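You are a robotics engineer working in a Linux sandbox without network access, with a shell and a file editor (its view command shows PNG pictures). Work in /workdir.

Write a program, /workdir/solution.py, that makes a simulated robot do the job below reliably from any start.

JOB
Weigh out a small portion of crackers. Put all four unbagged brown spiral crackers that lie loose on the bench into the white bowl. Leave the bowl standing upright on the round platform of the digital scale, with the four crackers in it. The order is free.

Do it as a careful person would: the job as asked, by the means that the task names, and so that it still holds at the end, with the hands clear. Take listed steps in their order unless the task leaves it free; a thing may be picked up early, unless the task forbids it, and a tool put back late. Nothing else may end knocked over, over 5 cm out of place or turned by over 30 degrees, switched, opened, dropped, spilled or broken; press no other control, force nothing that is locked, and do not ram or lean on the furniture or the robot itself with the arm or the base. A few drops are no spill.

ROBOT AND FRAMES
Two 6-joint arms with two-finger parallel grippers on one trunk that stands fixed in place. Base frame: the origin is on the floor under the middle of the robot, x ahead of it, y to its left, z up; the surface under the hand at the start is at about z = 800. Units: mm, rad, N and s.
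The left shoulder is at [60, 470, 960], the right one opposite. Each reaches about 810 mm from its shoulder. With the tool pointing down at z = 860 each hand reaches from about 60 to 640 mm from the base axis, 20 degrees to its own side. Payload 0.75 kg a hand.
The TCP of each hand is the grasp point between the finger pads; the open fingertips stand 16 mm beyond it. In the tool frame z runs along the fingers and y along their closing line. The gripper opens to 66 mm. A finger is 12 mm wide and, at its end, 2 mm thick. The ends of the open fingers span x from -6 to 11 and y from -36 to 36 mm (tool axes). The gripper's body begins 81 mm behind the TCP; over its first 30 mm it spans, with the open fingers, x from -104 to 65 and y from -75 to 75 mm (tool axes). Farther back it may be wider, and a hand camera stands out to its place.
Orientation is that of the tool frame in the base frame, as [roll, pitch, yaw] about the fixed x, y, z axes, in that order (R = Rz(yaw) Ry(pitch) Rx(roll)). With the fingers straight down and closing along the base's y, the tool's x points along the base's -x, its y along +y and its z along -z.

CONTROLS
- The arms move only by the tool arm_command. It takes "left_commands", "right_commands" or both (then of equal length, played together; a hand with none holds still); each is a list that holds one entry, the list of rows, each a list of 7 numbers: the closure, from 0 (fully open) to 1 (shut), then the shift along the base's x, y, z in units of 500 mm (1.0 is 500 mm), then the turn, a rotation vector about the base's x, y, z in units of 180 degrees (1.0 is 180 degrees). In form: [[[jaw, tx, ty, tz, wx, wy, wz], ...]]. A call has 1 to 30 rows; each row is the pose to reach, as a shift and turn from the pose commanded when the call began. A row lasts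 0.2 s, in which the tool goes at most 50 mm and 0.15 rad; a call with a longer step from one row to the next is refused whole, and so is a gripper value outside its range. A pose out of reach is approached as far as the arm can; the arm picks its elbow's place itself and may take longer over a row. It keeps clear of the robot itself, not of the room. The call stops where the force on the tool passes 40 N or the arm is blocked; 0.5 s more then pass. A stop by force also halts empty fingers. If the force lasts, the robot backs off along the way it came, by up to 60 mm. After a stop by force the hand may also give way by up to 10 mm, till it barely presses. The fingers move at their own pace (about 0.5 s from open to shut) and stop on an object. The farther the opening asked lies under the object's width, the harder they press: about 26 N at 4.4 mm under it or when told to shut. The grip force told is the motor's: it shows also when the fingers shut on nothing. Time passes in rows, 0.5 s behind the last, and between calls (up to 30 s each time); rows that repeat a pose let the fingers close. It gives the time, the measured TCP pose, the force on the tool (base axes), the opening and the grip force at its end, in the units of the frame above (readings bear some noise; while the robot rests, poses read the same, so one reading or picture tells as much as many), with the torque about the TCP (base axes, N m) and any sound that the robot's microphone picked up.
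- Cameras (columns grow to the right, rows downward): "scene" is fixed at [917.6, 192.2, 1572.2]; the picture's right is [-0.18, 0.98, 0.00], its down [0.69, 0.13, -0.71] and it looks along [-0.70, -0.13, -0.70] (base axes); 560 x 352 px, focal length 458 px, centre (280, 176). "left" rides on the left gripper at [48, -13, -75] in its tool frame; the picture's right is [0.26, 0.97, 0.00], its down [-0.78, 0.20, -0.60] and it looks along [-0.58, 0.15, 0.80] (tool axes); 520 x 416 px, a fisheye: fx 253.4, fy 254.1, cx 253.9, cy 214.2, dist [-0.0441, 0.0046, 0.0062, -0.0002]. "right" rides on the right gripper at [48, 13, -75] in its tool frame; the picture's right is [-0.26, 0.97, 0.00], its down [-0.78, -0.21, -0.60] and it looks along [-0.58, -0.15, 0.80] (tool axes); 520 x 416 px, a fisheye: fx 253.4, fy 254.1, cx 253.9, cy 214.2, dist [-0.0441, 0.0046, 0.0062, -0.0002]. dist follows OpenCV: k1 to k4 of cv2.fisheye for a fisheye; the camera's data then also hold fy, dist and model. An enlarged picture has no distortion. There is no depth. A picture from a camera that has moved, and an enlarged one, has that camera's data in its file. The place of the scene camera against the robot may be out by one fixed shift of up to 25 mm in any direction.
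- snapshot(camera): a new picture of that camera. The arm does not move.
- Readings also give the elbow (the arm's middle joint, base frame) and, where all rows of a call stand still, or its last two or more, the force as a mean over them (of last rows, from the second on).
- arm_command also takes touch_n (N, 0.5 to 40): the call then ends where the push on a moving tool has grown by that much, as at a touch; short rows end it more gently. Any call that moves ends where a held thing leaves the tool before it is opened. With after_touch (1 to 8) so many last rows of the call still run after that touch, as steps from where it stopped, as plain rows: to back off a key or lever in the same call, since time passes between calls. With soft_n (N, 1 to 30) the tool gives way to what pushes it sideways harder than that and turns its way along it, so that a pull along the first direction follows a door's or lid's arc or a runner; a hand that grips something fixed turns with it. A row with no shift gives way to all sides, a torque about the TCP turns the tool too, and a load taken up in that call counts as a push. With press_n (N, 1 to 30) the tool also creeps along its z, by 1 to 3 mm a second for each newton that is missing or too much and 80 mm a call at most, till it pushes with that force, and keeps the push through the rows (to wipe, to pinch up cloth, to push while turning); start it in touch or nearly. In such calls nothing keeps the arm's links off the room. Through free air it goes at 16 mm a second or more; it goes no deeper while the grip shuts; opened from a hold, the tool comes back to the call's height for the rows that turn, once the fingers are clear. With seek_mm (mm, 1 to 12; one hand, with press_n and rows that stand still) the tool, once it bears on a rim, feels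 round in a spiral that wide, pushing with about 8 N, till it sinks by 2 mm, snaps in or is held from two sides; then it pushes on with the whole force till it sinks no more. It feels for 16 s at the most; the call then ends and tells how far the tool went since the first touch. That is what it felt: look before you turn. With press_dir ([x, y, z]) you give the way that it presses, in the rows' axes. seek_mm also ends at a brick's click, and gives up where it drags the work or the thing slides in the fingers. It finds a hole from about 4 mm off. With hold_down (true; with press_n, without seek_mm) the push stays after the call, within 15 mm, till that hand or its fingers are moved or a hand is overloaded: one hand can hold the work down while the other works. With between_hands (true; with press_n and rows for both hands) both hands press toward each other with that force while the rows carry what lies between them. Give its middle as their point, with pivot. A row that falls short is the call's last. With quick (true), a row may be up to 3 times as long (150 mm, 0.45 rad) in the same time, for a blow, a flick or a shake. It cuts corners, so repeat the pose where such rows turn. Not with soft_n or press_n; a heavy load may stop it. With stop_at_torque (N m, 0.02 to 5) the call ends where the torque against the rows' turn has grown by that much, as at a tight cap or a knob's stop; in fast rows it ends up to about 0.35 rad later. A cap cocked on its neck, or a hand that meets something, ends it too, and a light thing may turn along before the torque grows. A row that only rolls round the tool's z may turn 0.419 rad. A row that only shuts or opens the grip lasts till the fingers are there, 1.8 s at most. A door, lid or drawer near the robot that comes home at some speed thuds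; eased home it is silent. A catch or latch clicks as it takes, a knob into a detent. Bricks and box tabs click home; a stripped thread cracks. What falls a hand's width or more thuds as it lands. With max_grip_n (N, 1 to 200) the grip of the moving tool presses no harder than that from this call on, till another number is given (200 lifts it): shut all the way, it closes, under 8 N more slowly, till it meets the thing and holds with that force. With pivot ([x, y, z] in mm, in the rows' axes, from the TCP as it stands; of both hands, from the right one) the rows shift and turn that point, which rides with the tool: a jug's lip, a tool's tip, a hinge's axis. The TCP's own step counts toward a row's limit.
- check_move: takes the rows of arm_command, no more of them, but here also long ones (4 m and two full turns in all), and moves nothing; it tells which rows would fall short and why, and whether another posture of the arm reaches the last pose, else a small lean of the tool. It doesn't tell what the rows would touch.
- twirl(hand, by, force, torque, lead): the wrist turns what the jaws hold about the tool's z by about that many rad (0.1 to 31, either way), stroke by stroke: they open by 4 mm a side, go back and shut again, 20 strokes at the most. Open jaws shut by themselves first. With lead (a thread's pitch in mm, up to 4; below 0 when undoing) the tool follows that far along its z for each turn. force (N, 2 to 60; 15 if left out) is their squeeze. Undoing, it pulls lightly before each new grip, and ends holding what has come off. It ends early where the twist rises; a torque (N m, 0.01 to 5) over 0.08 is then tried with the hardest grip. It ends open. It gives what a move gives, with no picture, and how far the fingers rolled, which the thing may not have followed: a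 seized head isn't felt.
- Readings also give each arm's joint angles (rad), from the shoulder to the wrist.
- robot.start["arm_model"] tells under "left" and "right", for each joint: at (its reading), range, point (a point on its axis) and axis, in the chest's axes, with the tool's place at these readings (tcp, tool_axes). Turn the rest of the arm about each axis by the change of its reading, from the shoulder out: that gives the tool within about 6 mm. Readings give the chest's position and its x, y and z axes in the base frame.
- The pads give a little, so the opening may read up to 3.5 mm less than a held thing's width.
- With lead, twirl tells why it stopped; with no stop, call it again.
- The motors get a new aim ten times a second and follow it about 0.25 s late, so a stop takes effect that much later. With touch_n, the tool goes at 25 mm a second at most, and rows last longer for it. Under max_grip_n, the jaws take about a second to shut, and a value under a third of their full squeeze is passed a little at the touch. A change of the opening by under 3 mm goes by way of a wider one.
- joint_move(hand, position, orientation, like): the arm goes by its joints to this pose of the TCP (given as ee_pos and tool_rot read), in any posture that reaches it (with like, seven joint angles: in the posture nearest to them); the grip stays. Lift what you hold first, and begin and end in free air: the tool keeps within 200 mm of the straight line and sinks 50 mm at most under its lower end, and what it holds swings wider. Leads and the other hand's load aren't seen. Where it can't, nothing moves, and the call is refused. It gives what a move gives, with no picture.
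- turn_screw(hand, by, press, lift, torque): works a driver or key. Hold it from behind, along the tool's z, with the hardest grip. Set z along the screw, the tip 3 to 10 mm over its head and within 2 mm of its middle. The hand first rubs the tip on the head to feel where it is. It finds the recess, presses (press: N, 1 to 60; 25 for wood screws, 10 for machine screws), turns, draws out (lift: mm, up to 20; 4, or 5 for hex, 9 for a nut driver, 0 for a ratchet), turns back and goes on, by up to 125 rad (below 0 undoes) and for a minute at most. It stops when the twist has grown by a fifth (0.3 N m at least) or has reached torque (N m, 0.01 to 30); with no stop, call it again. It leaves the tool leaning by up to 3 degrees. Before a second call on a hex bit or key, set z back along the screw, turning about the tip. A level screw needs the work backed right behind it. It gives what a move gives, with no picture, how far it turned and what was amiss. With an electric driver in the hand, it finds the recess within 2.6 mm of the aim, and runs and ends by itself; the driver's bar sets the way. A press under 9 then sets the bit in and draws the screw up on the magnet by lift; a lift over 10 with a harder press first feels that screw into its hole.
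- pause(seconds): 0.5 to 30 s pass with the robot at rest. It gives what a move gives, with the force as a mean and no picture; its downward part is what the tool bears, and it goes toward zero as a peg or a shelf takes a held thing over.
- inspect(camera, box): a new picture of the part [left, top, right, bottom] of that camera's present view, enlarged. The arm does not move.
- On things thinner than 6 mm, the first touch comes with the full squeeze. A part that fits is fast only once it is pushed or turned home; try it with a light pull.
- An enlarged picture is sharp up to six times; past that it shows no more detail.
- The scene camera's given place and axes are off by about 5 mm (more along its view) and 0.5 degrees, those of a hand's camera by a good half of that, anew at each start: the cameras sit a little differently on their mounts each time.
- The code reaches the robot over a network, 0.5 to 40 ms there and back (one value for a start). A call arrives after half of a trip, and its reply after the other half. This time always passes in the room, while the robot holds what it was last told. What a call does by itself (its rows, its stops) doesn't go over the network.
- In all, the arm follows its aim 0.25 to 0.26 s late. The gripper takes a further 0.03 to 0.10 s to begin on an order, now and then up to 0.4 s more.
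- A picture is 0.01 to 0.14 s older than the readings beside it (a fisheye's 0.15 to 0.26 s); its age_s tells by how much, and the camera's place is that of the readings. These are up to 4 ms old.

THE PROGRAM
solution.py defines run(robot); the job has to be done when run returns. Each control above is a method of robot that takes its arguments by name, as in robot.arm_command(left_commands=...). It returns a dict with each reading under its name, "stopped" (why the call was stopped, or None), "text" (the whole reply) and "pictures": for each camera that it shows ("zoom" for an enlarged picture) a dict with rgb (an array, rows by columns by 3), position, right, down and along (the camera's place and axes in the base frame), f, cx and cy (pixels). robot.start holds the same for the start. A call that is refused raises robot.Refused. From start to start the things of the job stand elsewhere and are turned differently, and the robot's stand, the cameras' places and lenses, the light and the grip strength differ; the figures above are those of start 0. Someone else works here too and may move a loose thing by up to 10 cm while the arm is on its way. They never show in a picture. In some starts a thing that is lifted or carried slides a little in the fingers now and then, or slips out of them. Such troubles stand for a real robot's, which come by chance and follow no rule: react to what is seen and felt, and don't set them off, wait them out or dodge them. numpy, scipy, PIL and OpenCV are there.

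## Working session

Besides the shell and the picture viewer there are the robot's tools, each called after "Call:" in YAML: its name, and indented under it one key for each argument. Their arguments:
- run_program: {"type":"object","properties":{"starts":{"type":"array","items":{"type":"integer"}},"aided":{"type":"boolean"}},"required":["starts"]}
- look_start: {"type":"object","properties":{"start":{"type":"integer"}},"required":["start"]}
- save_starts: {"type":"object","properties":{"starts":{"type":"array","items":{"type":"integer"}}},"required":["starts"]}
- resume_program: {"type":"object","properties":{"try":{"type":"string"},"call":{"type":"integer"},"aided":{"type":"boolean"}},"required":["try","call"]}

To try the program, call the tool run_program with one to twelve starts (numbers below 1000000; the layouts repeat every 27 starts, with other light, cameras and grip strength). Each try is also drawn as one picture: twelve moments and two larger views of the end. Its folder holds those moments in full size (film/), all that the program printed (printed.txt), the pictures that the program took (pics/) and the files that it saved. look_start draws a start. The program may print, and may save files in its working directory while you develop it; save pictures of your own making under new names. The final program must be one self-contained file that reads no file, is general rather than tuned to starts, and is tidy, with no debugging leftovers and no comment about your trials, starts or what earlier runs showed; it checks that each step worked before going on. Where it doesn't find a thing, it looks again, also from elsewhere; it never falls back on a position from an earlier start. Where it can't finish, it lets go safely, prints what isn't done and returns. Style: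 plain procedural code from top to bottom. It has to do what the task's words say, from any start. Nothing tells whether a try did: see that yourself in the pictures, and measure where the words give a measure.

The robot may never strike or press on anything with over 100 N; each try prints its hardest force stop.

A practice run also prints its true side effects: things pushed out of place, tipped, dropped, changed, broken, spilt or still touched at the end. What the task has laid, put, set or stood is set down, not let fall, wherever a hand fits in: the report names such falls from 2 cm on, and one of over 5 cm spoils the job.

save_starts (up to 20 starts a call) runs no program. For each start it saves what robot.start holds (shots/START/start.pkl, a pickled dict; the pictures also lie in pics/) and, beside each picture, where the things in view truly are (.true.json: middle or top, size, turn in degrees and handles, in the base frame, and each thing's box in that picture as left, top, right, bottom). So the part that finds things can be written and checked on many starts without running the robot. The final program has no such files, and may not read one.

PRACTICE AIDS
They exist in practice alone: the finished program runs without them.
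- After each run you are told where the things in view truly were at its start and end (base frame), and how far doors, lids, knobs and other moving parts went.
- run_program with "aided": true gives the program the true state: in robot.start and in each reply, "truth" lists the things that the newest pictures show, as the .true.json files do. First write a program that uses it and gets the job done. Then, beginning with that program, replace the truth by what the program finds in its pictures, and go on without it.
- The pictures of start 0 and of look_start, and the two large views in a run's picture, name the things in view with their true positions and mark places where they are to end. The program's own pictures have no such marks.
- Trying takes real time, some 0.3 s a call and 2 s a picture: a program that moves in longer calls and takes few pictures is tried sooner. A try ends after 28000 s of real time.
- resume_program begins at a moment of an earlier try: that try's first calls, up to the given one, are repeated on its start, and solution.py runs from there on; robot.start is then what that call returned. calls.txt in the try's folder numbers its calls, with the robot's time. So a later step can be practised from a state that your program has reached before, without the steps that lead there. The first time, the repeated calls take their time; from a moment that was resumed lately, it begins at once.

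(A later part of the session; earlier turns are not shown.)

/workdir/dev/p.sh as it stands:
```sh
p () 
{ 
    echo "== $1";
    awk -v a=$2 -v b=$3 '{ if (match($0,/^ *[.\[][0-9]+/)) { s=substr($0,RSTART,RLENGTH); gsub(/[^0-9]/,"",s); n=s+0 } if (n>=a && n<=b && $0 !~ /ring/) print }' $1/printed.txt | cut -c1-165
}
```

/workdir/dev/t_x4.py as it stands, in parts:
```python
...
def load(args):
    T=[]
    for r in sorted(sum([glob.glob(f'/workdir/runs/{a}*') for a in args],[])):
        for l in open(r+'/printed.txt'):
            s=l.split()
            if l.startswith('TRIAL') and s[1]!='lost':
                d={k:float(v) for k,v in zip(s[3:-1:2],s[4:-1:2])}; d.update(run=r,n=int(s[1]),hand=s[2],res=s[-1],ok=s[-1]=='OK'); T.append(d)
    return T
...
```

Call:
run_program:
  starts: [0,1,2,4,8,9,10,11,12,13]
  aided: true

```text
start 0: the program ran to its end; ended at 362 s after 265 calls; force stops 0; side effects: loose cracker was dropped, not set down; spiral cracker was let fall 7 cm into its place; picture: runs/021_start0/film.png
truly, at the start (base frame, mm): spiral cracker middle [474.0, -95.0, 802.0], turned -157.0 degrees; weighing bowl middle [335.0, 4.0, 828.0], turned 20.0 degrees; spiral cracker middle [287.0, -144.0, 803.0], turned 173.0 degrees; spiral cracker middle [334.0, -285.0, 803.0], turned -28.0 degrees; spiral cracker middle [412.0, 405.0, 803.0], turned -31.0 degrees; round scale platform middle [480.0, 170.0, 831.0], turned -90.0 degrees; power key middle [380.0, 151.0, 826.0], slid to -0.0 (shut 0.0, open 2.0); tare key middle [380.0, 128.0, 826.0], slid to -0.0 (shut 0.0, open 2.0); digital scale middle [450.0, 170.0, 814.0], turned -90.0 degrees; label bowl middle [672.0, 243.0, 822.0], turned -90.0 degrees; snack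 label middle [676.0, 241.0, 810.0], turned -112.0 degrees; see-through lid middle [563.0, -291.0, 806.0], turned -42.0 degrees
truly, at the end (base frame, mm): spiral cracker middle [485.0, 161.0, 847.0], turned -106.0 degrees; weighing bowl middle [485.0, 166.0, 864.0], turned 25.0 degrees; spiral cracker middle [477.0, 161.0, 852.0], turned 53.0 degrees; spiral cracker middle [463.0, 178.0, 853.0], turned 74.0 degrees; round scale platform middle [480.0, 169.0, 831.0], turned -90.0 degrees; bucket lid middle [472.0, -472.0, 981.0], turned -90.0 degrees; round flowered jar middle [469.0, -468.0, 886.0], turned 110.0 degrees; power key middle [380.0, 151.0, 826.0], slid to -0.0 (shut 0.0, open 2.0); tare key middle [380.0, 128.0, 826.0], slid to -0.0 (shut 0.0, open 2.0); digital scale middle [450.0, 170.0, 814.0], turned -90.0 degrees; see-through lid middle [563.0, -291.0, 806.0], turned -42.0 degrees
truly, parts that move: power key slides from 0 (shut) to 2 (open) mm: -0 at the start, -0 to -0 on the way, -0 at the end; tare key slides from 0 (shut) to 2 (open) mm: -0 at the start, -0 to -0 on the way, -0 at the end; tape roll turns from 0 (shut) to 360 (open) degrees: 0 at the start, 0 to 0 on the way, 0 at the end

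start 1: the program ran to its end; ended at 299 s after 219 calls; force stops 0; side effects: none; picture: runs/021_start1/film.png
truly, at the start (base frame, mm): spiral cracker middle [525.0, -125.0, 802.0], turned 176.0 degrees; weighing bowl middle [445.0, 10.0, 828.0], turned -164.0 degrees; spiral cracker middle [392.0, -117.0, 803.0], turned 159.0 degrees; spiral cracker middle [441.0, -199.0, 803.0], turned 43.0 degrees; spiral cracker middle [381.0, 353.0, 803.0], turned 67.0 degrees; round scale platform middle [530.0, 170.0, 831.0], turned -90.0 degrees; power key middle [430.0, 151.0, 826.0], slid to -0.0 (shut 0.0, open 2.0); tare key middle [430.0, 128.0, 826.0], slid to -0.0 (shut 0.0, open 2.0); digital scale middle [500.0, 170.0, 814.0], turned -90.0 degrees; bucket lid middle [522.0, -472.0, 981.0], turned -90.0 degrees; see-through lid middle [613.0, -291.0, 806.0], turned -42.0 degrees; round flowered jar middle [519.0, -468.0, 886.0], turned 110.0 degrees; cracker crumb middle [695.0, -226.0, 803.0], turned -90.0 degrees
truly, at the end (base frame, mm): spiral cracker middle [538.0, 160.0, 847.0], turned 66.0 degrees; weighing bowl middle [536.0, 165.0, 864.0], turned -160.0 degrees; spiral cracker middle [540.0, 162.0, 852.0], turned 54.0 degrees; spiral cracker middle [525.0, 168.0, 856.0], turned 10.0 degrees; round scale platform middle [530.0, 169.0, 831.0], turned -90.0 degrees; bucket lid middle [522.0, -472.0, 981.0], turned -90.0 degrees; round flowered jar middle [519.0, -468.0, 886.0], turned 110.0 degrees; power key middle [430.0, 151.0, 826.0], slid to -0.0 (shut 0.0, open 2.0); tare key middle [430.0, 128.0, 826.0], slid to -0.0 (shut 0.0, open 2.0); digital scale middle [500.0, 170.0, 814.0], turned -90.0 degrees
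truly, parts that move: power key slides from 0 (shut) to 2 (open) mm: -0 at the start, -0 to -0 on the way, -0 at the end; tare key slides from 0 (shut) to 2 (open) mm: -0 at the start, -0 to -0 on the way, -0 at the end; tape roll turns from 0 (shut) to 360 (open) degrees: 0 at the start, 0 to 0 on the way, 0 at the end

start 2: the program ran to its end; ended at 302 s after 225 calls; force stops 0; side effects: none; picture: runs/021_start2/film.png
truly, at the start (base frame, mm): spiral cracker middle [499.0, -81.0, 802.0], turned 158.0 degrees; weighing bowl middle [319.0, 4.0, 828.0], turned 71.0 degrees; spiral cracker middle [305.0, -169.0, 803.0], turned -36.0 degrees; spiral cracker middle [318.0, -259.0, 803.0], turned 76.0 degrees; spiral cracker middle [467.0, 345.0, 803.0], turned -56.0 degrees; round scale platform middle [480.0, 170.0, 831.0], turned -90.0 degrees; tare key middle [380.0, 128.0, 826.0], slid to -0.0 (shut 0.0, open 2.0); power key middle [380.0, 151.0, 826.0], slid to -0.0 (shut 0.0, open 2.0); digital scale middle [450.0, 170.0, 814.0], turned -90.0 degrees; bucket lid middle [472.0, -472.0, 981.0], turned -90.0 degrees
truly, at the end (base frame, mm): spiral cracker middle [488.0, 155.0, 847.0], turned -130.0 degrees; weighing bowl middle [488.0, 159.0, 864.0], turned 77.0 degrees; spiral cracker middle [483.0, 151.0, 842.0], turned 38.0 degrees; spiral cracker middle [489.0, 145.0, 852.0], turned 82.0 degrees; spiral cracker middle [489.0, 157.0, 858.0], turned -54.0 degrees; round scale platform middle [481.0, 169.0, 831.0], turned -90.0 degrees; bucket lid middle [472.0, -472.0, 981.0], turned -90.0 degrees; round flowered jar middle [469.0, -468.0, 886.0], turned 110.0 degrees; power key middle [380.0, 151.0, 826.0],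 slid to -0.0 (shut 0.0, open 2.0); tare key middle [380.0, 128.0, 826.0], slid to -0.0 (shut 0.0, open 2.0); digital scale middle [450.0, 170.0, 814.0], turned -90.0 degrees; see-through lid middle [563.0, -291.0, 806.0], turned -42.0 degrees
truly, parts that move: tare key slides from 0 (shut) to 2 (open) mm: -0 at the start, -0 to -0 on the way, -0 at the end; power key slides from 0 (shut) to 2 (open) mm: -0 at the start, -0 to -0 on the way, -0 at the end; tape roll turns from 0 (shut) to 360 (open) degrees: 0 at the start, 0 to 0 on the way, 0 at the end

start 4: the program ran to its end; ended at 268 s after 201 calls; force stops 0; side effects: loose cracker was dropped, not set down; spiral cracker was let fall 7 cm into its place; picture: runs/021_start4/film.png
truly, at the start (base frame, mm): spiral cracker middle [467.0, -99.0, 802.0], turned -127.0 degrees; weighing bowl middle [332.0, -54.0, 828.0], turned 95.0 degrees; spiral cracker middle [314.0, -245.0, 803.0], turned -104.0 degrees; spiral cracker middle [385.0, -175.0, 803.0], turned -173.0 degrees; spiral cracker middle [454.0, 416.0, 803.0], turned 52.0 degrees; round scale platform middle [480.0, 170.0, 831.0], turned -90.0 degrees; tare key middle [380.0, 128.0, 826.0], slid to -0.0 (shut 0.0, open 2.0); power key middle [380.0, 151.0, 826.0], slid to -0.0 (shut 0.0, open 2.0); bucket lid middle [472.0, -472.0, 981.0], turned -90.0 degrees; see-through lid middle [563.0, -291.0, 806.0], turned -42.0 degrees; digital scale middle [450.0, 170.0, 814.0], turned -90.0 degrees; round flowered jar middle [469.0, -468.0, 886.0], turned 110.0 degrees; zip bag bundle middle [697.0, -109.0, 806.0], turned -91.0 degrees; zip bag middle [713.0, -111.0, 813.0]; zip bag middle [719.0, -112.0, 813.0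]; zip bag middle [722.0, -106.0, 812.0]
truly, at the end (base frame, mm): spiral cracker middle [477.0, 166.0, 847.0], turned -131.0 degrees; weighing bowl middle [480.0, 169.0, 864.0], turned 95.0 degrees; spiral cracker middle [480.0, 166.0, 853.0], turned -98.0 degrees; spiral cracker middle [477.0, 167.0, 842.0], turned -142.0 degrees; spiral cracker middle [472.0, 194.0, 852.0], turned 34.0 degrees; round scale platform middle [480.0, 169.0, 831.0], turned -90.0 degrees; bucket lid middle [472.0, -472.0, 981.0], turned -90.0 degrees; round flowered jar middle [469.0, -468.0, 886.0], turned 110.0 degrees; power key middle [380.0, 151.0, 826.0], slid to -0.0 (shut 0.0, open 2.0); tare key middle [380.0, 128.0, 826.0], slid to -0.0 (shut 0.0, open 2.0); digital scale middle [450.0, 170.0, 814.0], turned -90.0 degrees; see-through lid middle [563.0, -291.0, 806.0], turned -42.0 degrees
truly, parts that move: tare key slides from 0 (shut) to 2 (open) mm: -0 at the start, -0 to -0 on the way, -0 at the end; power key slides from 0 (shut) to 2 (open) mm: -0 at the start, -0 to -0 on the way, -0 at the end; tape roll turns from 0 (shut) to 360 (open) degrees: 0 at the start, 0 to 0 on the way, 0 at the end

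start 8: the program ran to its end; ended at 280 s after 209 calls; force stops 0; side effects: none; picture: runs/021_start8/film.png
truly, at the start (base frame, mm): spiral cracker middle [479.0, -139.0, 802.0], turned -90.0 degrees; weighing bowl middle [373.0, -7.0, 828.0], turned 65.0 degrees; spiral cracker middle [305.0, -162.0, 803.0], turned 108.0 degrees; spiral cracker middle [391.0, -242.0, 803.0], turned 104.0 degrees; spiral cracker middle [322.0, 274.0, 803.0], turned -160.0 degrees; round scale platform middle [480.0, 170.0, 831.0], turned -90.0 degrees; tare key middle [380.0, 128.0, 826.0], slid to -0.0 (shut 0.0, open 2.0); power key middle [380.0, 151.0, 826.0], slid to -0.0 (shut 0.0, open 2.0); digital scale middle [450.0, 170.0, 814.0], turned -90.0 degrees; bucket lid middle [472.0, -472.0, 981.0], turned -90.0 degrees; see-through lid middle [563.0, -291.0, 806.0], turned -42.0 degrees; round flowered jar middle [469.0, -468.0, 886.0], turned 110.0 degrees; label bowl middle [673.0, 243.0, 822.0], turned -90.0 degrees; snack label middle [677.0, 241.0, 810.0], turned -112.0 degrees; tape dispenser middle [723.0, 144.0, 822.0], turned -86.0 degrees
truly, at the end (base frame, mm): spiral cracker middle [486.0, 159.0, 847.0], turned -78.0 degrees; weighing bowl middle [486.0, 164.0, 864.0], turned 77.0 degrees; spiral cracker middle [486.0, 162.0, 842.0], turned 105.0 degrees; spiral cracker middle [484.0, 157.0, 852.0], turned 113.0 degrees; spiral cracker middle [486.0, 163.0, 858.0], turned -171.0 degrees; round scale platform middle [480.0, 169.0, 831.0], turned -90.0 degrees; bucket lid middle [472.0, -472.0, 981.0], turned -90.0 degrees; round flowered jar middle [469.0, -468.0, 886.0], turned 110.0 degrees; power key middle [380.0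, 151.0, 826.0], slid to -0.0 (shut 0.0, open 2.0); tare key middle [380.0, 128.0, 826.0], slid to -0.0 (shut 0.0, open 2.0); digital scale middle [450.0, 170.0, 814.0], turned -90.0 degrees; see-through lid middle [563.0, -291.0, 806.0], turned -42.0 degrees
truly, parts that move: tare key slides from 0 (shut) to 2 (open) mm: -0 at the start, -0 to -0 on the way, -0 at the end; power key slides from 0 (shut) to 2 (open) mm: -0 at the start, -0 to -0 on the way, -0 at the end; tape roll turns from 0 (shut) to 360 (open) degrees: 0 at the start, 0 to 0 on the way, 0 at the end

start 9: the program ran to its end; ended at 310 s after 232 calls; force stops 0; side effects: none; picture: runs/021_start9/film.png
truly, at the start (base frame, mm): spiral cracker middle [467.0, -104.0, 802.0], turned -169.0 degrees; weighing bowl middle [345.0, -32.0, 828.0], turned 4.0 degrees; spiral cracker middle [379.0, -152.0, 803.0], turned -2.0 degrees; spiral cracker middle [389.0, -304.0, 803.0], turned -79.0 degrees; spiral cracker middle [473.0, 375.0, 803.0], turned -81.0 degrees; round scale platform middle [480.0, 120.0, 831.0], turned -90.0 degrees; power key middle [380.0, 101.0, 826.0], slid to -0.0 (shut 0.0, open 2.0); tare key middle [380.0, 78.0, 826.0], slid to -0.0 (shut 0.0, open 2.0); digital scale middle [450.0, 120.0, 814.0], turned -90.0 degrees; label bowl middle [672.0, 193.0, 822.0], turned -90.0 degrees; snack label middle [676.0, 191.0, 810.0], turned -112.0 degrees; cheese stick bag middle [601.0, 384.0, 813.0], turned 132.0 degrees
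truly, at the end (base frame, mm): spiral cracker middle [478.0, 117.0, 842.0], turned -136.0 degrees; weighing bowl middle [480.0, 118.0, 864.0], turned 11.0 degrees; spiral cracker middle [480.0, 119.0, 847.0], turned 47.0 degrees; spiral cracker middle [484.0, 118.0, 854.0], turned -69.0 degrees; spiral cracker middle [471.0, 131.0, 856.0], turned -42.0 degrees; round scale platform middle [480.0, 119.0, 831.0], turned -90.0 degrees; bucket lid middle [472.0, -522.0, 981.0], turned -90.0 degrees; round flowered jar middle [469.0, -518.0, 886.0], turned 110.0 degrees; see-through lid middle [563.0, -341.0, 806.0], turned -42.0 degrees; power key middle [380.0, 101.0, 826.0], slid to -0.0 (shut 0.0, open 2.0); tare key middle [380.0, 78.0, 826.0], slid to -0.0 (shut 0.0, open 2.0); digital scale middle [450.0, 120.0, 814.0], turned -90.0 degrees; cheese stick bag middle [601.0, 384.0, 813.0], turned 132.0 degrees
truly, parts that move: power key slides from 0 (shut) to 2 (open) mm: -0 at the start, -0 to -0 on the way, -0 at the end; tare key slides from 0 (shut) to 2 (open) mm: -0 at the start, -0 to -0 on the way, -0 at the end; tape roll turns from 0 (shut) to 360 (open) degrees: 0 at the start, 0 to 0 on the way, 0 at the end

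start 10: the program ran to its end; ended at 324 s after 232 calls; force stops 0; side effects: none; picture: runs/021_start10/film.png
truly, at the start (base frame, mm): spiral cracker middle [479.0, -139.0, 802.0], turned -90.0 degrees; weighing bowl middle [360.0, -56.0, 828.0], turned 74.0 degrees; spiral cracker middle [300.0, -251.0, 803.0], turned -173.0 degrees; spiral cracker middle [397.0, -290.0, 803.0], turned -54.0 degrees; spiral cracker middle [401.0, 402.0, 803.0], turned 122.0 degrees; round scale platform middle [480.0, 170.0, 831.0], turned -90.0 degrees; tare key middle [380.0, 128.0, 826.0], slid to -0.0 (shut 0.0, open 2.0); power key middle [380.0, 151.0, 826.0], slid to -0.0 (shut 0.0, open 2.0); digital scale middle [450.0, 170.0, 814.0], turned -90.0 degrees; bucket lid middle [472.0, -472.0, 981.0], turned -90.0 degrees; see-through lid middle [563.0, -291.0, 806.0], turned -42.0 degrees; round flowered jar middle [469.0, -468.0, 886.0], turned 110.0 degrees; label bowl middle [672.0, 243.0, 822.0], turned -90.0 degrees; snack label middle [676.0, 241.0, 810.0], turned -112.0 degrees; tape dispenser middle [723.0, 144.0, 822.0], turned -86.0 degrees
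truly, at the end (base frame, mm): spiral cracker middle [482.0, 157.0, 842.0], turned -116.0 degrees; weighing bowl middle [486.0, 163.0, 864.0], turned 76.0 degrees; spiral cracker middle [487.0, 163.0, 847.0], turned -140.0 degrees; spiral cracker middle [493.0, 167.0, 851.0], turned -83.0 degrees; spiral cracker middle [485.0, 162.0, 858.0], turned 144.0 degrees; round scale platform middle [480.0, 169.0, 831.0], turned -90.0 degrees; bucket lid middle [472.0, -472.0, 981.0], turned -90.0 degrees; round flowered jar middle [469.0, -468.0, 886.0], turned 110.0 degrees; power key middle [380.0, 151.0, 826.0], slid to -0.0 (shut 0.0, open 2.0); tare key middle [380.0, 128.0, 826.0], slid to -0.0 (shut 0.0, open 2.0); digital scale middle [450.0, 170.0, 814.0], turned -90.0 degrees; see-through lid middle [563.0, -291.0, 806.0], turned -42.0 degrees
truly, parts that move: tare key slides from 0 (shut) to 2 (open) mm: -0 at the start, -0 to -0 on the way, -0 at the end; power key slides from 0 (shut) to 2 (open) mm: -0 at the start, -0 to -0 on the way, -0 at the end; tape roll turns from 0 (shut) to 360 (open) degrees: 0 at the start, 0 to 0 on the way, 0 at the end

start 11: the program ran to its end; ended at 306 s after 222 calls; force stops 0; side effects: none; picture: runs/021_start11/film.png
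truly, at the start (base frame, mm): spiral cracker middle [451.0, -126.0, 802.0], turned -167.0 degrees; weighing bowl middle [314.0, -98.0, 828.0], turned 25.0 degrees; spiral cracker middle [271.0, -257.0, 803.0], turned -164.0 degrees; spiral cracker middle [333.0, -321.0, 803.0], turned 3.0 degrees; spiral cracker middle [392.0, 364.0, 803.0], turned -148.0 degrees; round scale platform middle [430.0, 120.0, 831.0], turned -90.0 degrees; tare key middle [330.0, 78.0, 826.0], slid to -0.0 (shut 0.0, open 2.0); power key middle [330.0, 101.0, 826.0], slid to -0.0 (shut 0.0, open 2.0); digital scale middle [400.0, 120.0, 814.0], turned -90.0 degrees; bucket lid middle [422.0, -522.0, 981.0], turned -90.0 degrees; see-through lid middle [513.0, -341.0, 806.0], turned -42.0 degrees; round flowered jar middle [419.0, -518.0, 886.0], turned 110.0 degrees; zip bag bundle middle [647.0, -159.0, 806.0], turned -91.0 degrees; label bowl middle [623.0, 193.0, 822.0], turned -90.0 degrees; snack label middle [616.0, 197.0, 809.0], turned -80.0 degrees; snack label middle [621.0, 185.0, 809.0], turned -65.0 degrees
truly, at the end (base frame, mm): spiral cracker middle [432.0, 112.0, 842.0], turned -131.0 degrees; weighing bowl middle [435.0, 115.0, 864.0], turned 40.0 degrees; spiral cracker middle [424.0, 110.0, 852.0], turned 58.0 degrees; spiral cracker middle [429.0, 114.0, 858.0], turned 169.0 degrees; round scale platform middle [430.0, 119.0, 831.0], turned -90.0 degrees; bucket lid middle [422.0, -522.0, 981.0], turned -90.0 degrees; round flowered jar middle [419.0, -518.0, 886.0], turned 110.0 degrees; see-through lid middle [513.0, -341.0, 806.0], turned -42.0 degrees; power key middle [330.0, 101.0, 826.0], slid to -0.0 (shut 0.0, open 2.0); cheese stick bag middle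 [552.0, 384.0, 813.0], turned 132.0 degrees; digital scale middle [400.0, 120.0, 814.0], turned -90.0 degrees; tare key middle [330.0, 78.0, 826.0], slid to -0.0 (shut 0.0, open 2.0)
truly, parts that move: tare key slides from 0 (shut) to 2 (open) mm: -0 at the start, -0 to -0 on the way, -0 at the end; power key slides from 0 (shut) to 2 (open) mm: -0 at the start, -0 to -0 on the way, -0 at the end; tape roll turns from 0 (shut) to 360 (open) degrees: 0 at the start, 0 to 0 on the way, 0 at the end

start 12: the program ran to its end; ended at 340 s after 252 calls; force stops 0; side effects: none; picture: runs/021_start12/film.png
truly, at the start (base frame, mm): spiral cracker middle [399.0, -177.0, 802.0], turned -160.0 degrees; weighing bowl middle [254.0, -52.0, 828.0], turned 172.0 degrees; spiral cracker middle [224.0, -225.0, 803.0], turned -122.0 degrees; spiral cracker middle [322.0, -294.0, 803.0], turned 124.0 degrees; spiral cracker middle [257.0, 311.0, 803.0], turned -57.0 degrees; round scale platform middle [430.0, 120.0, 831.0], turned -90.0 degrees; tare key middle [330.0, 78.0, 826.0], slid to -0.0 (shut 0.0, open 2.0); power key middle [330.0, 101.0, 826.0], slid to -0.0 (shut 0.0, open 2.0); digital scale middle [400.0, 120.0, 814.0], turned -90.0 degrees; see-through lid middle [513.0, -341.0, 806.0], turned -42.0 degrees; bucket lid middle [422.0, -522.0, 981.0], turned -90.0 degrees; cracker crumb middle [595.0, -276.0, 803.0], turned -90.0 degrees; round flowered jar middle [419.0, -518.0, 886.0], turned 110.0 degrees; zip bag bundle middle [647.0, -159.0, 806.0], turned -91.0 degrees; zip bag middle [663.0, -161.0, 813.0]; zip bag middle [669.0, -162.0, 813.0]
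truly, at the end (base frame, mm): spiral cracker middle [440.0, 107.0, 847.0], turned -122.0 degrees; weighing bowl middle [444.0, 111.0, 864.0], turned -171.0 degrees; spiral cracker middle [444.0, 107.0, 842.0], turned -101.0 degrees; spiral cracker middle [446.0, 101.0, 852.0], turned 123.0 degrees; spiral cracker middle [445.0, 108.0, 858.0], turned -54.0 degrees; round scale platform middle [431.0, 119.0, 831.0], turned -90.0 degrees; bucket lid middle [422.0, -522.0, 981.0], turned -90.0 degrees; round flowered jar middle [419.0, -518.0, 886.0], turned 110.0 degrees; see-through lid middle [513.0, -341.0, 806.0], turned -42.0 degrees; power key middle [330.0, 101.0, 826.0], slid to -0.0 (shut 0.0, open 2.0); cheese stick bag middle [552.0, 384.0, 813.0], turned 132.0 degrees; digital scale middle [400.0, 120.0, 814.0], turned -90.0 degrees; tare key middle [330.0, 78.0, 826.0], slid to -0.0 (shut 0.0, open 2.0)
truly, parts that move: tare key slides from 0 (shut) to 2 (open) mm: -0 at the start, -0 to -0 on the way, -0 at the end; power key slides from 0 (shut) to 2 (open) mm: -0 at the start, -0 to -0 on the way, -0 at the end; tape roll turns from 0 (shut) to 360 (open) degrees: 0 at the start, 0 to 0 on the way, 0 at the end

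start 13: the program ran to its end; ended at 305 s after 231 calls; force stops 0; side effects: none; picture: runs/021_start13/film.png
truly, at the start (base frame, mm): spiral cracker middle [445.0, -172.0, 802.0], turned 154.0 degrees; weighing bowl middle [341.0, -27.0, 828.0], turned -86.0 degrees; spiral cracker middle [316.0, -176.0, 803.0], turned -167.0 degrees; spiral cracker middle [285.0, -311.0, 803.0], turned 47.0 degrees; spiral cracker middle [456.0, 313.0, 803.0], turned 107.0 degrees; round scale platform middle [480.0, 120.0, 831.0], turned -90.0 degrees; power key middle [380.0, 101.0, 826.0], slid to -0.0 (shut 0.0, open 2.0); tare key middle [380.0, 78.0, 826.0], slid to -0.0 (shut 0.0, open 2.0); digital scale middle [450.0, 120.0, 814.0], turned -90.0 degrees; see-through lid middle [563.0, -341.0, 806.0], turned -42.0 degrees; bucket lid middle [472.0, -522.0, 981.0], turned -90.0 degrees; round flowered jar middle [469.0, -518.0, 886.0], turned 110.0 degrees; label bowl middle [673.0, 193.0, 822.0], turned -90.0 degrees; zip bag bundle middle [697.0, -159.0, 806.0], turned -91.0 degrees; snack label middle [677.0, 191.0, 810.0], turned -112.0 degrees; zip bag middle [713.0, -161.0, 813.0]
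truly, at the end (base frame, mm): spiral cracker middle [476.0, 114.0, 847.0], turned -138.0 degrees; weighing bowl middle [479.0, 117.0, 864.0], turned -78.0 degrees; spiral cracker middle [473.0, 114.0, 842.0], turned -139.0 degrees; spiral cracker middle [478.0, 115.0, 852.0], turned 47.0 degrees; spiral cracker middle [479.0, 123.0, 858.0], turned 114.0 degrees; round scale platform middle [480.0, 119.0, 831.0], turned -90.0 degrees; bucket lid middle [472.0, -522.0, 981.0], turned -90.0 degrees; round flowered jar middle [469.0, -518.0, 886.0], turned 110.0 degrees; see-through lid middle [563.0, -341.0, 806.0], turned -42.0 degrees; power key middle [380.0, 101.0, 826.0], slid to -0.0 (shut 0.0, open 2.0); tare key middle [380.0, 78.0, 826.0], slid to -0.0 (shut 0.0, open 2.0); digital scale middle [450.0, 120.0, 814.0], turned -90.0 degrees
truly, parts that move: power key slides from 0 (shut) to 2 (open) mm: -0 at the start, -0 to -0 on the way, -0 at the end; tare key slides from 0 (shut) to 2 (open) mm: -0 at the start, -0 to -0 on the way, -0 at the end; tape roll turns from 0 (shut) to 360 (open) degrees: 0 at the start, 0 to 0 on the way, 0 at the end
```

```bash
cd /workdir/dev; python3 rep.py 021
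```

```text
021_start0 266 35r:34.8/3 70r:40.9/3 101r:38.5/5 136r:43.8/3 167r:39.6/4 203l:3.7/26 248l:41.6/5
      bowl off [ 5. -3. 33.] 0 slides 0 touch ['3.5', '3.2', '1.2', '2.', '1.1', '-1.7', '1.2']
     75 Setback: stopped in row 5 (right hand): the held thing left the tool; the commanded pose is now the measured o
     141 Setback: stopped in row 4 (right hand): the held thing left the tool; the commanded pose is now the measured o
     257 Setback: stopped in row 4 (left hand): the held thing left the tool; the commanded pose is now the measured on
     264 Done: the bowl stands on the scale with the four crackers in it.
021_start1 220 40r:34.8/2 77r:38.9/4 113r:44.9/3 146l:2.4/33 200l:37.0/4
      bowl off [ 6. -4. 33.] 0 slides 0 touch ['-0.7', '1.6', '1.6', '-1.5', '0.8']
     218 Done: the bowl stands on the scale with the four crackers in it.
021_start2 226 36r:35.4/4 97r:38.7/3 132r:40.5/4 164l:2.4/33 208l:39.7/2
      bowl off [  7. -10.  33.] 0 slides 1 touch ['0.5', '1.7', '3.', '1.3', '1.3', '2.']
     224 Done: the bowl stands on the scale with the four crackers in it.
021_start4 202 36r:41.3/4 73r:38.9/4 106r:34.8/4 137l:3.0/33 186l:42.4/2
      bowl off [ 0.  0. 33.] 0 slides 0 touch ['1.8', '3.4', '2.5', '-1.9', '0.1']
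     193 Setback: stopped in row 11 (left hand): the held thing left the tool; the commanded pose is now the measured o
     200 Done: the bowl stands on the scale with the four crackers in it.
021_start8 210 38r:35.0/4 75r:38.8/5 110r:40.3/4 143l:1.9/27 192l:37.2/3
      bowl off [ 6. -5. 33.] 0 slides 0 touch ['0.6', '1.1', '1.', '-0.7', '2.1']
     208 Done: the bowl stands on the scale with the four crackers in it.
021_start9 233 61r:39.1/3 95r:34.8/5 131r:40.8/4 163l:3.6/26 212l:34.6/3
      bowl off [ 0. -1. 33.] 0 slides 1 touch ['0.9', '1.2', '1.6', '0.3', '-2.8', '4.8']
     231 Done: the bowl stands on the scale with the four crackers in it.
021_start10 233 38r:38.8/2 77r:35.0/4 137r:39.9/4 167l:3.5/33 213l:37.4/4
      bowl off [ 6. -6. 33.] 0 slides 1 touch ['2.6', '2.6', '1.7', '1.8', '-1.7', '1.2']
     231 Done: the bowl stands on the scale with the four crackers in it.
021_start11 223 39r:39.2/3 73r:35.0/3 129r:40.3/5 161l:2.0/25 202l:38.6/5
      bowl off [ 5. -4. 33.] 0 slides 1 touch ['0.8', '1.4', '0.8', '2.4', '-1.2', '1.5']
     221 Done: the bowl stands on the scale with the four crackers in it.
021_start12 253 57r:35.3/3 84r:35.3/5 119r:38.8/4 156r:40.2/4 189l:1.8/33 233l:40.9/2
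      bowl off [13. -8. 33.] 0 slides 1 touch ['1.6', '1.5', '0.2', '0.7', '-0.3', '0.2', '2.6']
     60 Setback: the cracker isn't held across its width
     251 Done: the bowl stands on the scale with the four crackers in it.
021_start13 232 37r:34.7/4 72r:38.8/4 130r:44.9/4 161l:2.0/33 214l:38.2/4
      bowl off [-1. -2. 33.] 0 slides 1 touch ['2.1', '1.4', '2.7', '2.4', '-0.6', '3.']
     230 Done: the bowl stands on the scale with the four crackers in it.
```

```bash
cd /workdir/runs; . ../dev/p.sh; p 021_start0 69 81 | grep -v 'option\|things'; p 021_start0 135 147| grep -v 'option\|things'; p 021_start0 247 263| grep -v 'option\|things'; p 021_start4 185 199| grep -v 'option\|things'; python3 - <<'E'
import pickle
for r,cs in (('021_start0',[76,142,258]),('021_start4',[194])):
    L=pickle.load(open(r+'/log.pkl','rb'))
    for c in cs:
        for i in range(c-6,c+1):
            k,a,R=L[i]
            if k!='arm_command': print(i,k); continue
            h='left' if 'left_commands' in a else 'right'
            print(i,R['time_s'],len(a[h+'_commands'][0]),R[h+'_ee_pos'],R[h+'_finger_gap'],R[h+'_finger_force'],(R['stopped'] or '')[:20],[l for l in R['text'].split('\n') if 'sound' in l or 'heard' in l or 'thud' in l])
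        print()
E
```

```text
== 021_start0
    .69 r true [478.  -93.7 819.3] [ 0.1 -0.1 24.7] lag [-4.  -5.5 -5.5] [ 0.1  1.2 -0.3] F [-1.2 -1.2  1.6] gap 49.7 0.0
    .70 r true [478.1 -93.6 819.3] [ 0.1 -0.1 24.7] lag [-3.9 -5.4 -5.5] [ 0.1  1.2 -0.3] F [-2.2 -1.7  0.6] gap 40.9 3.1
    .71 r true [478.2 -93.5 819.4] [ 0.1 -0.1 24.7] lag [-3.8 -5.3 -5.4] [ 0.1  1.2 -0.3] F [-1.6 -1.4  0.8] gap 40.9 3.6
    .72 r true [478.4 -93.2 819.2] [ 0.1 -0.2 24.9] lag [-4.2 -5.6 -9. ] [-0.1  1.3 -0.1] F [14.4 11.8  0.5] gap 40.9 3.2
    .73 r true [478.4 -93.2 819.3] [ 0.2 -0.4 24.9] lag [ -4.6  -6.1 -12.1] [-0.3  1.5 -0.1] F [ 7.1  5.4 -2.3] gap 40.9 3.3
    .74 r true [476.1 -95.9 825.4] [-0.8  0.7 24.8] lag [ -7.1  -8.6 -25.8] [-1.1  2.6 -0.1] F [ -1.3  -1.8 -10. ] gap 40.9 3.0
    .75 r true [479.5 -92.3 839.4] [ 0.1 -0.3 24.8] lag [ -6.   -7.8 -25.6] [-1.3  2.7 -0.1] F [-0.9 -2.3 -8.6] gap 40.9 3.2
[75 t=94.9] lay_in_bowl right
   release right [336.2   2.6 832.7] [-0.   0.  31.1] 0.2
Setback: stopped in row 5 (right hand): the held thing left the tool; the commanded pose is now the measured one
[76 t=96.8] recover
[76 t=96.8] let_go right 22
    .77 r true [482.1 -89.4 893.6] [ 0.3 -0.3 24.2] lag [ 0.1 -0.1 -0.2] [0. 0. 0.] F [10.2  9.1  3. ] gap 55.0 0.1
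    .78 r true [ 463.6 -106.   975.7] [-0.8  1.1 23.8] lag [  1.8   1.5 -17.7] [-1.2  1.3  0.2] F [-0.6 -0.7 -9.3] gap 55.0 0.1
    .79 r true [ 464.1 -105.8  982.1] [-0.6  0.8 23.6] lag [  2.4   1.6 -11.3] [-1.   1.   0.2] F [-4.2 -3.6 -8.8] gap 66.0 0.1
    .80 r true [ 452.5 -115.1 1003.2] [  7.2  -5.1 100.1] lag [ 3.   3.2 -9.1] [-0.7  2.8 -0. ] F [22.2 18.9  6.7] gap 66.0 0.0
      TRUTH [('spiral', [471, -85, 802], 0)]
  [81] look right err [-1.4 -3.2  2.2] [-0.5  2.   1.1] links 49 6
[81 t=106.0] fetch_cracker right [472.5 -87.4 802.5]
== 021_start0
    .135 r true [ 331.  -282.6  818. ] [ -1.4  -2.8 154.4] lag [-1.1 -1.   8.4] [-0.5  2.8  0.2] F [8.9 5.  1.2] gap 51.7 0.1
    .136 r true [ 330.8 -282.   818. ] [ -1.2  -2.9 154.4] lag [-1.2 -0.4  8.4] [-0.3  2.7  0.2] F [ 6.5  4.9 -0.5] gap 43.8 2.8
    .137 r true [ 330.7 -282.1  818. ] [ -1.2  -2.8 154.4] lag [-1.3 -0.5  8.4] [-0.3  2.8  0.2] F [5.3 5.1 0.1] gap 43.8 3.1
    .138 r true [ 331.  -282.5  818. ] [ -1.3  -3.  154.2] lag [-1.7 -1.4  6.8] [-0.5  2.8  0.1] F [ 6.5  4.  -0.8] gap 43.8 2.5
    .139 r true [ 330.8 -282.6  818.1] [ -1.3  -2.8 154.3] lag [-2.4 -1.8  5.8] [-0.7  3.2  0.2] F [ 1.3  0.4 -4.5] gap 43.8 2.8
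    .140 r true [ 328.5 -285.1  832.5] [ -1.8  -2.4 154.1] lag [-4.9 -4.   0.3] [-1.1  3.6  0. ] F [ -1.1  -1.7 -11.2] gap 43.8 2.4
    .141 r true [ 330.6 -282.4  838.4] [ -1.3  -2.8 154.4] lag [-5.1 -3.7  0.7] [-1.1  3.6  0.1] F [ -0.5  -1.4 -10.9] gap 43.8 2.9
[141 t=185.9] lay_in_bowl right
   release right [326.8 -54.8 835.7] [-4.6  0.3 85.9] 0.4
Setback: stopped in row 4 (right hand): the held thing left the tool; the commanded pose is now the measured one
[142 t=187.4] recover
[142 t=187.4] let_go right 22
    .143 r true [ 332.4 -250.   843.6] [ -0.9  -3.4 144.9] lag [-0.4 -2.1  0.1] [ 0.1 -0.1  0.3] F [11.6 10.4 -4.3] gap 56.5 0.0
    .144 r true [ 327.5 -253.3  939.8] [ -1.8  -3.5 144.4] lag [-0.1 -3.5 -3.7] [-0.5  0.2 -0.1] F [  0.5  -1.  -10.1] gap 56.5 0.0
    .145 r true [ 327.5 -252.5  940.6] [ -1.6  -3.4 144.4] lag [-0.1 -2.7 -2.9] [-0.2  0.3 -0.1] F [  0.3   0.3 -10.1] gap 65.6 0.0
    .146 r true [ 333.4 -249.8  999. ] [-3.9 -1.  26.9] lag [ 1.3 -1.2  3.4] [-2.8  0.3  0.7] F [-7.1 -5.1 -6.3] gap 65.6 0.1
    .147 r true [ 334.2 -249.5 1021.9] [ -2.9   0.9 -18.7] lag [ 1.  -1.5  6.9] [-2.   1.5  0.4] F [-12.4  -8.5  -7.2] gap 65.6 0.0
      TRUTH [('spiral', [331, -257, 803], 0)]
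== 021_start0
    .247 l true [408.6 406.5 817.5] [  0.7   2.9 -10.8] lag [-5.6  0.6 -0.3] [-0.7  1.1 -0.1] F [ 7.9 -0.8  1.5] gap 49.5 0.2
    .248 l true [408.9 405.6 817.4] [  0.5   2.7 -10.8] lag [-5.2 -0.3 -0.4] [-0.9  1.  -0.1] F [ 8.8 -1.5 -0.2] gap 41.6 4.8
    .249 l true [408.9 405.6 817.5] [  0.5   2.7 -10.8] lag [-5.2 -0.3 -0.3] [-0.9  1.  -0.1] F [ 8.6 -2.1 -0.1] gap 41.6 4.1
    .250 l true [408.7 405.7 817.6] [  0.5   2.7 -10.8] lag [-6.1 -0.1 -1.9] [-0.8  1.2 -0.1] F [ 1.6 -0.9 -3.9] gap 41.6 4.4
    .251 l true [405.8 406.4 831.3] [  0.7   3.6 -10.8] lag [-9.1  0.3 -7.9] [-0.7  2.1 -0.1] F [-1.   1.  -8.2] gap 41.6 4.5
    .252 l true [408.7 405.9 838.4] [  0.6   2.6 -10.3] lag [-9.1  0.5 -6.8] [-0.6  1.9  0.4] F [ 3.7 -0.3 -7.2] gap 41.6 4.0
[252 t=342.9] lay_in_bowl left
   release left [484.5 166.9 875.2] [  1.7   4.3 -21.2] 0.1
    .253 l true [433.5 345.3 847.7] [  0.9   0.9 -13.1] lag [-5.4  1.3  2.4] [-0.7  0.2  0.3] F [-12.6   4.1   0.7] gap 41.1 3.6
    .254 l true [433.1 346.4 917. ] [  1.7   2.5 -12.8] lag [ -6.3   1.5 -10.5] [-0.2  2.   0.1] F [ 0.6  0.4 -9.3] gap 41.1 3.2
    .255 l true [434.1 344.4 930. ] [  0.7   1.1 -12.7] lag [ -5.6   0.6 -10.1] [-0.4  2.2  0.4] F [-0.2  0.2 -9.2] gap 41.1 4.0
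    .256 l true [492.9 166.6 941.6] [  1.3   1.7 -20.5] lag [-3.   2.   1.3] [-0.6  0.4  0.2] F [-19.9  14.3  -5.2] gap 41.1 3.4
      TRUTH [('spiral', [495, 164, 925], 1)]
  [257] look left err [ 1.8 -1.2 -0.3] [-0.4  2.2  1.8] links 29 5
Setback: stopped in row 4 (left hand): the held thing left the tool; the commanded pose is now the measured one
[258 t=350.9] recover
[258 t=350.9] let_go left 22
    .259 l true [491. 166. 920.] [  1.9   3.2 -20.9] lag [0.5 0.8 0.2] [ 0.2 -0.2  0.2] F [ 4.4 -2.7 -3.9] gap 53.0 0.1
    .260 l true [ 483.4  172.4 1026.6] [  1.6   2.8 -20.4] lag [ 2.3 -1.2  6.9] [-0.2 -0.5 -0.3] F [-12.8   8.4  -9.7] gap 53.0 0.1
    .261 l true [ 483.5  172.4 1027. ] [  1.5   2.7 -20. ] lag [ 2.4 -1.2  7.3] [-0.2 -0.5  0.1] F [-10.    6.8  -7.7] gap 66.0 0.1
    .262 l true [ 476.   176.2 1015.2] [ -3.5  -4.1 -35.8] lag [ 3.4 -1.8  0.4] [-0.3  0.5  0.2] F [ 19.6 -14.2   5.8] gap 66.0 0.0
      TRUTH [('spiral', [477, 161, 852], 5), ('spiral', [463, 178, 853], 31)]
  [263] look left err [ 1.7 -1.1  0.1] [0.3 2.7 1.1] links 119 0
== 021_start4
    .185 l true [457.7 423.2 816.3] [-2.9  0.7 72.4] lag [-6.8  1.7 -3.1] [0.5 1.1 0.2] F [ 1.7  0.5 -0.8] gap 51.6 0.9
    .186 l true [458.9 422.6 816.6] [-3.1  0.5 72.3] lag [-5.6  1.2 -2.8] [0.3 0.8 0.1] F [ 4.7 -0.2 -0.7] gap 42.4 1.9
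    .187 l true [458.8 422.6 816.7] [-3.1  0.5 72.3] lag [-5.7  1.2 -2.7] [0.3 0.8 0.1] F [ 6.7 -0.5 -0.1] gap 42.4 2.6
    .188 l true [458.8 423.5 817. ] [-2.9  0.4 72.4] lag [-6.4  2.1 -4.4] [0.6 1.  0.2] F [ 0.8  0.2 -3. ] gap 42.4 2.8
    .189 l true [457.1 423.3 830.1] [-2.9  1.1 72.6] lag [ -8.2   1.4 -10.4] [0.4 1.7 0.3] F [ -0.4   0.3 -10.1] gap 42.4 2.3
    .190 l true [459.  423.3 835.8] [-2.8  0.2 72.7] lag [ -8.    1.2 -10.8] [0.5 1.6 0.5] F [ 0.   1.2 -9.3] gap 42.4 2.5
[190 t=250.4] lay_in_bowl left
   release left [484.5 172.2 875.2] [ 0.5  4.6 -6.5] 0.5
    .191 l true [473.7 339.3 849.9] [-2.5 -1.5 46.4] lag [-4.5  2.3  2.7] [-0.  -0.7  0.4] F [-12.8   2.8   1. ] gap 42.4 2.8
    .192 l true [473.1 340.3 914.1] [-1.8  0.5 47.3] lag [ -5.9   1.9 -12.8] [0.3 1.5 0.3] F [ 0.9 -0.1 -8.3] gap 42.4 2.9
    .193 l true [476.1 340.2 930.1] [-2.2 -1.4 46.9] lag [ -3.6   3.  -12.6] [0.6 1.6 0.7] F [ 2.6 -0.1 -8.9] gap 42.4 2.8
Setback: stopped in row 11 (left hand): the held thing left the tool; the commanded pose is now the measured one
[194 t=257.8] recover
[194 t=257.8] let_go left 22
    .195 l true [489.9 190.7 933.2] [-0.7  2.3  0.8] lag [0.2 1.4 0.3] [ 0.2 -0.1  0.4] F [ 22.1 -13.    0.9] gap 53.7 0.0
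    .196 l true [ 494.6  192.5 1051.1] [-1.9  0.6  2.6] lag [ 1.   1.1 18. ] [-0.9 -1.8  0. ] F [-23.8  14.  -12.3] gap 53.7 0.1
    .197 l true [ 494.9  192.8 1051.2] [-2.   0.6  2.8] lag [ 1.3  1.4 18. ] [-1.  -1.8  0.2] F [-19.4  10.7  -9.1] gap 65.6 0.1
    .198 l true [ 496.   190.5 1017.5] [ 1.  -0.6 23.6] lag [5.9 1.2 0.7] [ 0.9 -0.3  0.1] F [ 26.6 -16.1   7.8] gap 65.6 0.0
      TRUTH [('spiral', [480, 166, 853], 3), ('spiral', [472, 194, 852], 35)]
  [199] look left err [ 3.4 -3.7 -0. ] [ 5.4 -1.  -0.4] links 72 0
70 89.2 3 [477.9, -97.4, 819.0] 40.9 3.1  []
71 90.4 3 [478.0, -97.3, 819.1] 40.9 3.6  []
72 91.5 3 [478.2, -97.1, 818.9] 40.9 3.2  []
73 92.6 3 [478.3, -97.1, 819.0] 40.9 3.3  []
74 93.8 3 [475.8, -99.6, 825.2] 40.9 3.0  []
75 94.9 3 [479.3, -96.1, 839.2] 40.9 3.2  []
76 96.8 5 [481.9, -93.2, 893.8] 32.8 0.0 stopped in row 5 (ri []

136 180.5 3 [328.3, -284.6, 817.3] 43.8 2.8  []
137 181.6 3 [328.2, -284.7, 817.3] 43.8 3.1  []
138 182.7 3 [328.4, -285.1, 817.3] 43.8 2.5  []
139 183.9 3 [328.2, -285.2, 817.4] 43.8 2.8  []
140 185.0 3 [325.7, -287.4, 831.8] 43.8 2.4  []
141 185.9 2 [327.8, -284.7, 837.7] 43.8 2.9  []
142 187.4 6 [330.2, -250.3, 842.6] 35.0 0.0 stopped in row 4 (ri []

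252 342.9 2 [411.9, 404.8, 837.3] 41.6 4.0  []
253 344.4 4 [436.1, 343.9, 846.5] 41.1 3.6  []
254 346.1 6 [435.2, 344.1, 915.6] 41.1 3.2  []
255 347.1 2 [436.2, 342.1, 928.7] 41.1 4.0  []
256 349.6 10 [493.2, 164.4, 939.9] 41.1 3.4  []
257 snapshot
258 350.9 5 [490.8, 163.0, 918.1] 31.0 0.0 stopped in row 4 (le []

188 248.4 3 [456.4, 421.8, 818.1] 42.4 2.8  []
189 249.5 3 [454.6, 421.1, 831.3] 42.4 2.3  []
190 250.4 2 [456.5, 421.1, 837.0] 42.4 2.5  []
191 252.4 6 [470.0, 338.4, 850.5] 42.4 2.8  []
192 254.2 6 [468.6, 338.0, 914.9] 42.4 2.9  []
193 255.1 2 [471.5, 338.0, 930.7] 42.4 2.8  []
194 257.8 12 [484.7, 189.4, 934.0] 31.6 0.1 stopped in row 11 (l []
```

```bash
cd /workdir/dev; grep -H "left the tool\|isn't held" ../runs/01[01]*/printed.txt | cut -c1-120; grep -n "TRUTH.*weighi\|^\[" ../runs/021_start1/printed.txt | head -24 | cut -c1-220;  grep -n "TRUTH.*weighi\|^\[" ../runs/021_start13/printed.txt | head -14 | cut -c1-220; cat > ../solution.py <<'E'
def run(robot):
    robot.pause(seconds=0.5)
E
```

```text
../runs/010_start2/printed.txt:Setback: the cracker isn't held across its width
../runs/010_start2/printed.txt:Setback: the cracker isn't held across its width
../runs/010_start2/printed.txt:Setback: the cracker isn't held across its width
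../runs/010_start2/printed.txt:Setback: the cracker isn't held across its width
../runs/010_start2/printed.txt:Setback: the cracker isn't held across its width
../runs/011_start0/printed.txt:Setback: stopped in row 5 (right hand): the held thing left the tool; the commanded pose 
../runs/011_start2/printed.txt:Setback: the cracker isn't held across its width
../runs/011_start2/printed.txt:Setback: the cracker isn't held across its width
../runs/011_start2/printed.txt:Setback: stopped in row 3 (right hand): the held thing left the tool; the commanded pose 
../runs/011_start4/printed.txt:Setback: the cracker isn't held across its width
../runs/011_start4/printed.txt:Setback: the cracker isn't held across its width
../runs/011_start4/printed.txt:Setback: the cracker isn't held across its width
../runs/011_start4/printed.txt:Setback: the cracker isn't held across its width
../runs/011_start5/printed.txt:Setback: the cracker isn't held across its width
../runs/011_start6/printed.txt:Setback: the cracker isn't held across its width
../runs/011_start6/printed.txt:Setback: the cracker isn't held across its width
../runs/011_start7/printed.txt:Setback: the cracker isn't held across its width
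../runs/011_start7/printed.txt:Setback: the cracker isn't held across its width
1:[0 t=0.0] survey
2:      TRUTH [('spiral', [525, -125, 802], 0), ('weighi', [445, 10, 828], 0), ('spiral', [392, -117, 803], 0), ('spiral', [441, -199, 803], 0), ('spiral', [381, 353, 803], 0)]
48:[19 t=18.0] fetch_cracker right [ 388.4 -119.3  802.5]
56:[21 t=24.4] pick_cracker right [ 388.4 -119.4  802.5] [ 393.8 -119.9  816.     0.     0.1   -0.3] 46.09
64:[26 t=31.2] touch_down right [ 396.  -117.5  816.     0.     0.1   -0.3]
84:[44 t=53.1] lay_in_bowl right
94:[50 t=62.7] let_go right 10
98:[53 t=68.1] check_bowl right
110:[55 t=69.5] fetch_cracker right [ 521.3 -126.3  802.5]
117:[57 t=72.3] pick_cracker right [ 521.8 -126.   802.5] [ 516.9 -123.8  816.    -0.    -0.1    2.9] 50.11
126:[63 t=82.0] touch_down right [ 517.7 -123.1  816.    -0.    -0.1    2.9]
146:[81 t=105.1] lay_in_bowl right
157:[88 t=117.1] let_go right 10
161:[91 t=123.2] check_bowl right
173:[93 t=124.3] fetch_cracker right [ 436.1 -202.7  802.5]
179:[95 t=127.4] pick_cracker right [ 439.4 -201.4  802.5] [ 442.6 -194.9  816.    -0.     0.     1.1] 53.74
187:[100 t=133.1] touch_down right [ 442.3 -194.2  816.    -0.     0.     1.1]
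207:[118 t=154.6] lay_in_bowl right
219:[126 t=164.6] let_go right 10
223:[129 t=170.6] check_bowl right
241:[134 t=179.9] take_bowl left [529.  169.4 836. ]
242:[134 t=179.9] check_bowl left
262:      TRUTH [('spiral', [441, 10, 812], 1), ('weighi', [441, 14, 829], 1), ('spiral', [439, 11, 807], 1), ('spiral', [443, 11, 817], 1)]
265:[147 t=197.9] set_down left [496.2 218.2 883.7  -0.2  -0.1   0.6] 903.7
1:[0 t=0.0] survey
2:      TRUTH [('spiral', [445, -172, 802], 0), ('weighi', [341, -27, 828], 0), ('spiral', [316, -176, 803], 0), ('spiral', [285, -311, 803], 0), ('spiral', [456, 313, 803], 0)]
50:[19 t=18.4] fetch_cracker right [ 317.9 -178.4  802.5]
57:[21 t=24.8] pick_cracker right [ 317.9 -177.1  802.5] [ 320.9 -175.6  816.    -0.     0.1    0.2] 45.15
65:[26 t=30.8] touch_down right [ 320.8 -175.8  816.    -0.     0.1    0.2]
83:[42 t=50.3] lay_in_bowl right
93:[48 t=58.3] let_go right 10
97:[51 t=64.2] check_bowl right
109:[53 t=66.2] fetch_cracker right [ 443.6 -172.4  802.5]
115:[55 t=69.5] pick_cracker right [ 444.1 -172.2  802.5] [ 449.4 -173.7  816.     0.     0.    -0.5] 49.27
123:[60 t=76.6] touch_down right [ 450.4 -173.7  816.     0.     0.    -0.5]
142:[77 t=97.5] lay_in_bowl right
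154:[85 t=108.3] let_go right 10
158:[88 t=113.9] check_bowl right
```

Call:
resume_program:
  try: "021_start0"
  call: 190
  aided: true

```text
start 0: the program ran to its end; ended at 257 s after 1 calls; force stops 0; side effects: none; picture: runs/022_start0/film.png
truly, at the start (base frame, mm): spiral cracker middle [474.0, -95.0, 802.0], turned -157.0 degrees; weighing bowl middle [335.0, 4.0, 828.0], turned 20.0 degrees; spiral cracker middle [287.0, -144.0, 803.0], turned 173.0 degrees; spiral cracker middle [334.0, -285.0, 803.0], turned -28.0 degrees; spiral cracker middle [412.0, 405.0, 803.0], turned -31.0 degrees; round scale platform middle [480.0, 170.0, 831.0], turned -90.0 degrees; power key middle [380.0, 151.0, 826.0], slid to -0.0 (shut 0.0, open 2.0); tare key middle [380.0, 128.0, 826.0], slid to -0.0 (shut 0.0, open 2.0); digital scale middle [450.0, 170.0, 814.0], turned -90.0 degrees; label bowl middle [672.0, 243.0, 822.0], turned -90.0 degrees; snack label middle [676.0, 241.0, 810.0], turned -112.0 degrees; see-through lid middle [563.0, -291.0, 806.0], turned -42.0 degrees
truly, at the end (base frame, mm): spiral cracker middle [331.0, -1.0, 812.0], turned -114.0 degrees; weighing bowl middle [335.0, 4.0, 828.0], turned 20.0 degrees; spiral cracker middle [323.0, -2.0, 816.0], turned 45.0 degrees; spiral cracker middle [412.0, 405.0, 803.0], turned -31.0 degrees; round scale platform middle [480.0, 170.0, 831.0], turned -90.0 degrees; digital scale middle [450.0, 170.0, 814.0], turned -90.0 degrees; power key middle [380.0, 151.0, 826.0], slid to -0.0 (shut 0.0, open 2.0); tare key middle [380.0, 128.0, 826.0], slid to -0.0 (shut 0.0, open 2.0); bucket lid middle [472.0, -472.0, 981.0], turned -90.0 degrees; label bowl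 middle [672.0, 243.0, 822.0], turned -90.0 degrees; snack label middle [665.0, 247.0, 809.0], turned -80.0 degrees; snack label middle [670.0, 235.0, 809.0], turned -65.0 degrees; label backing middle [665.0, 247.0, 809.0], turned -80.0 degrees; label backing middle [670.0, 235.0, 808.0], turned -65.0 degrees; label backing middle [664.0, 249.0, 808.0], turned -30.0 degrees; label backing middle [668.0, 238.0, 806.0], turned -40.0 degrees
truly, parts that move: power key slides from 0 (shut) to 2 (open) mm: -0 at the start, -0 to -0 on the way, -0 at the end; tare key slides from 0 (shut) to 2 (open) mm: -0 at the start, -0 to -0 on the way, -0 at the end; tape roll turns from 0 (shut) to 360 (open) degrees: 0 at the start, 0 to 0 on the way, 0 at the end
```

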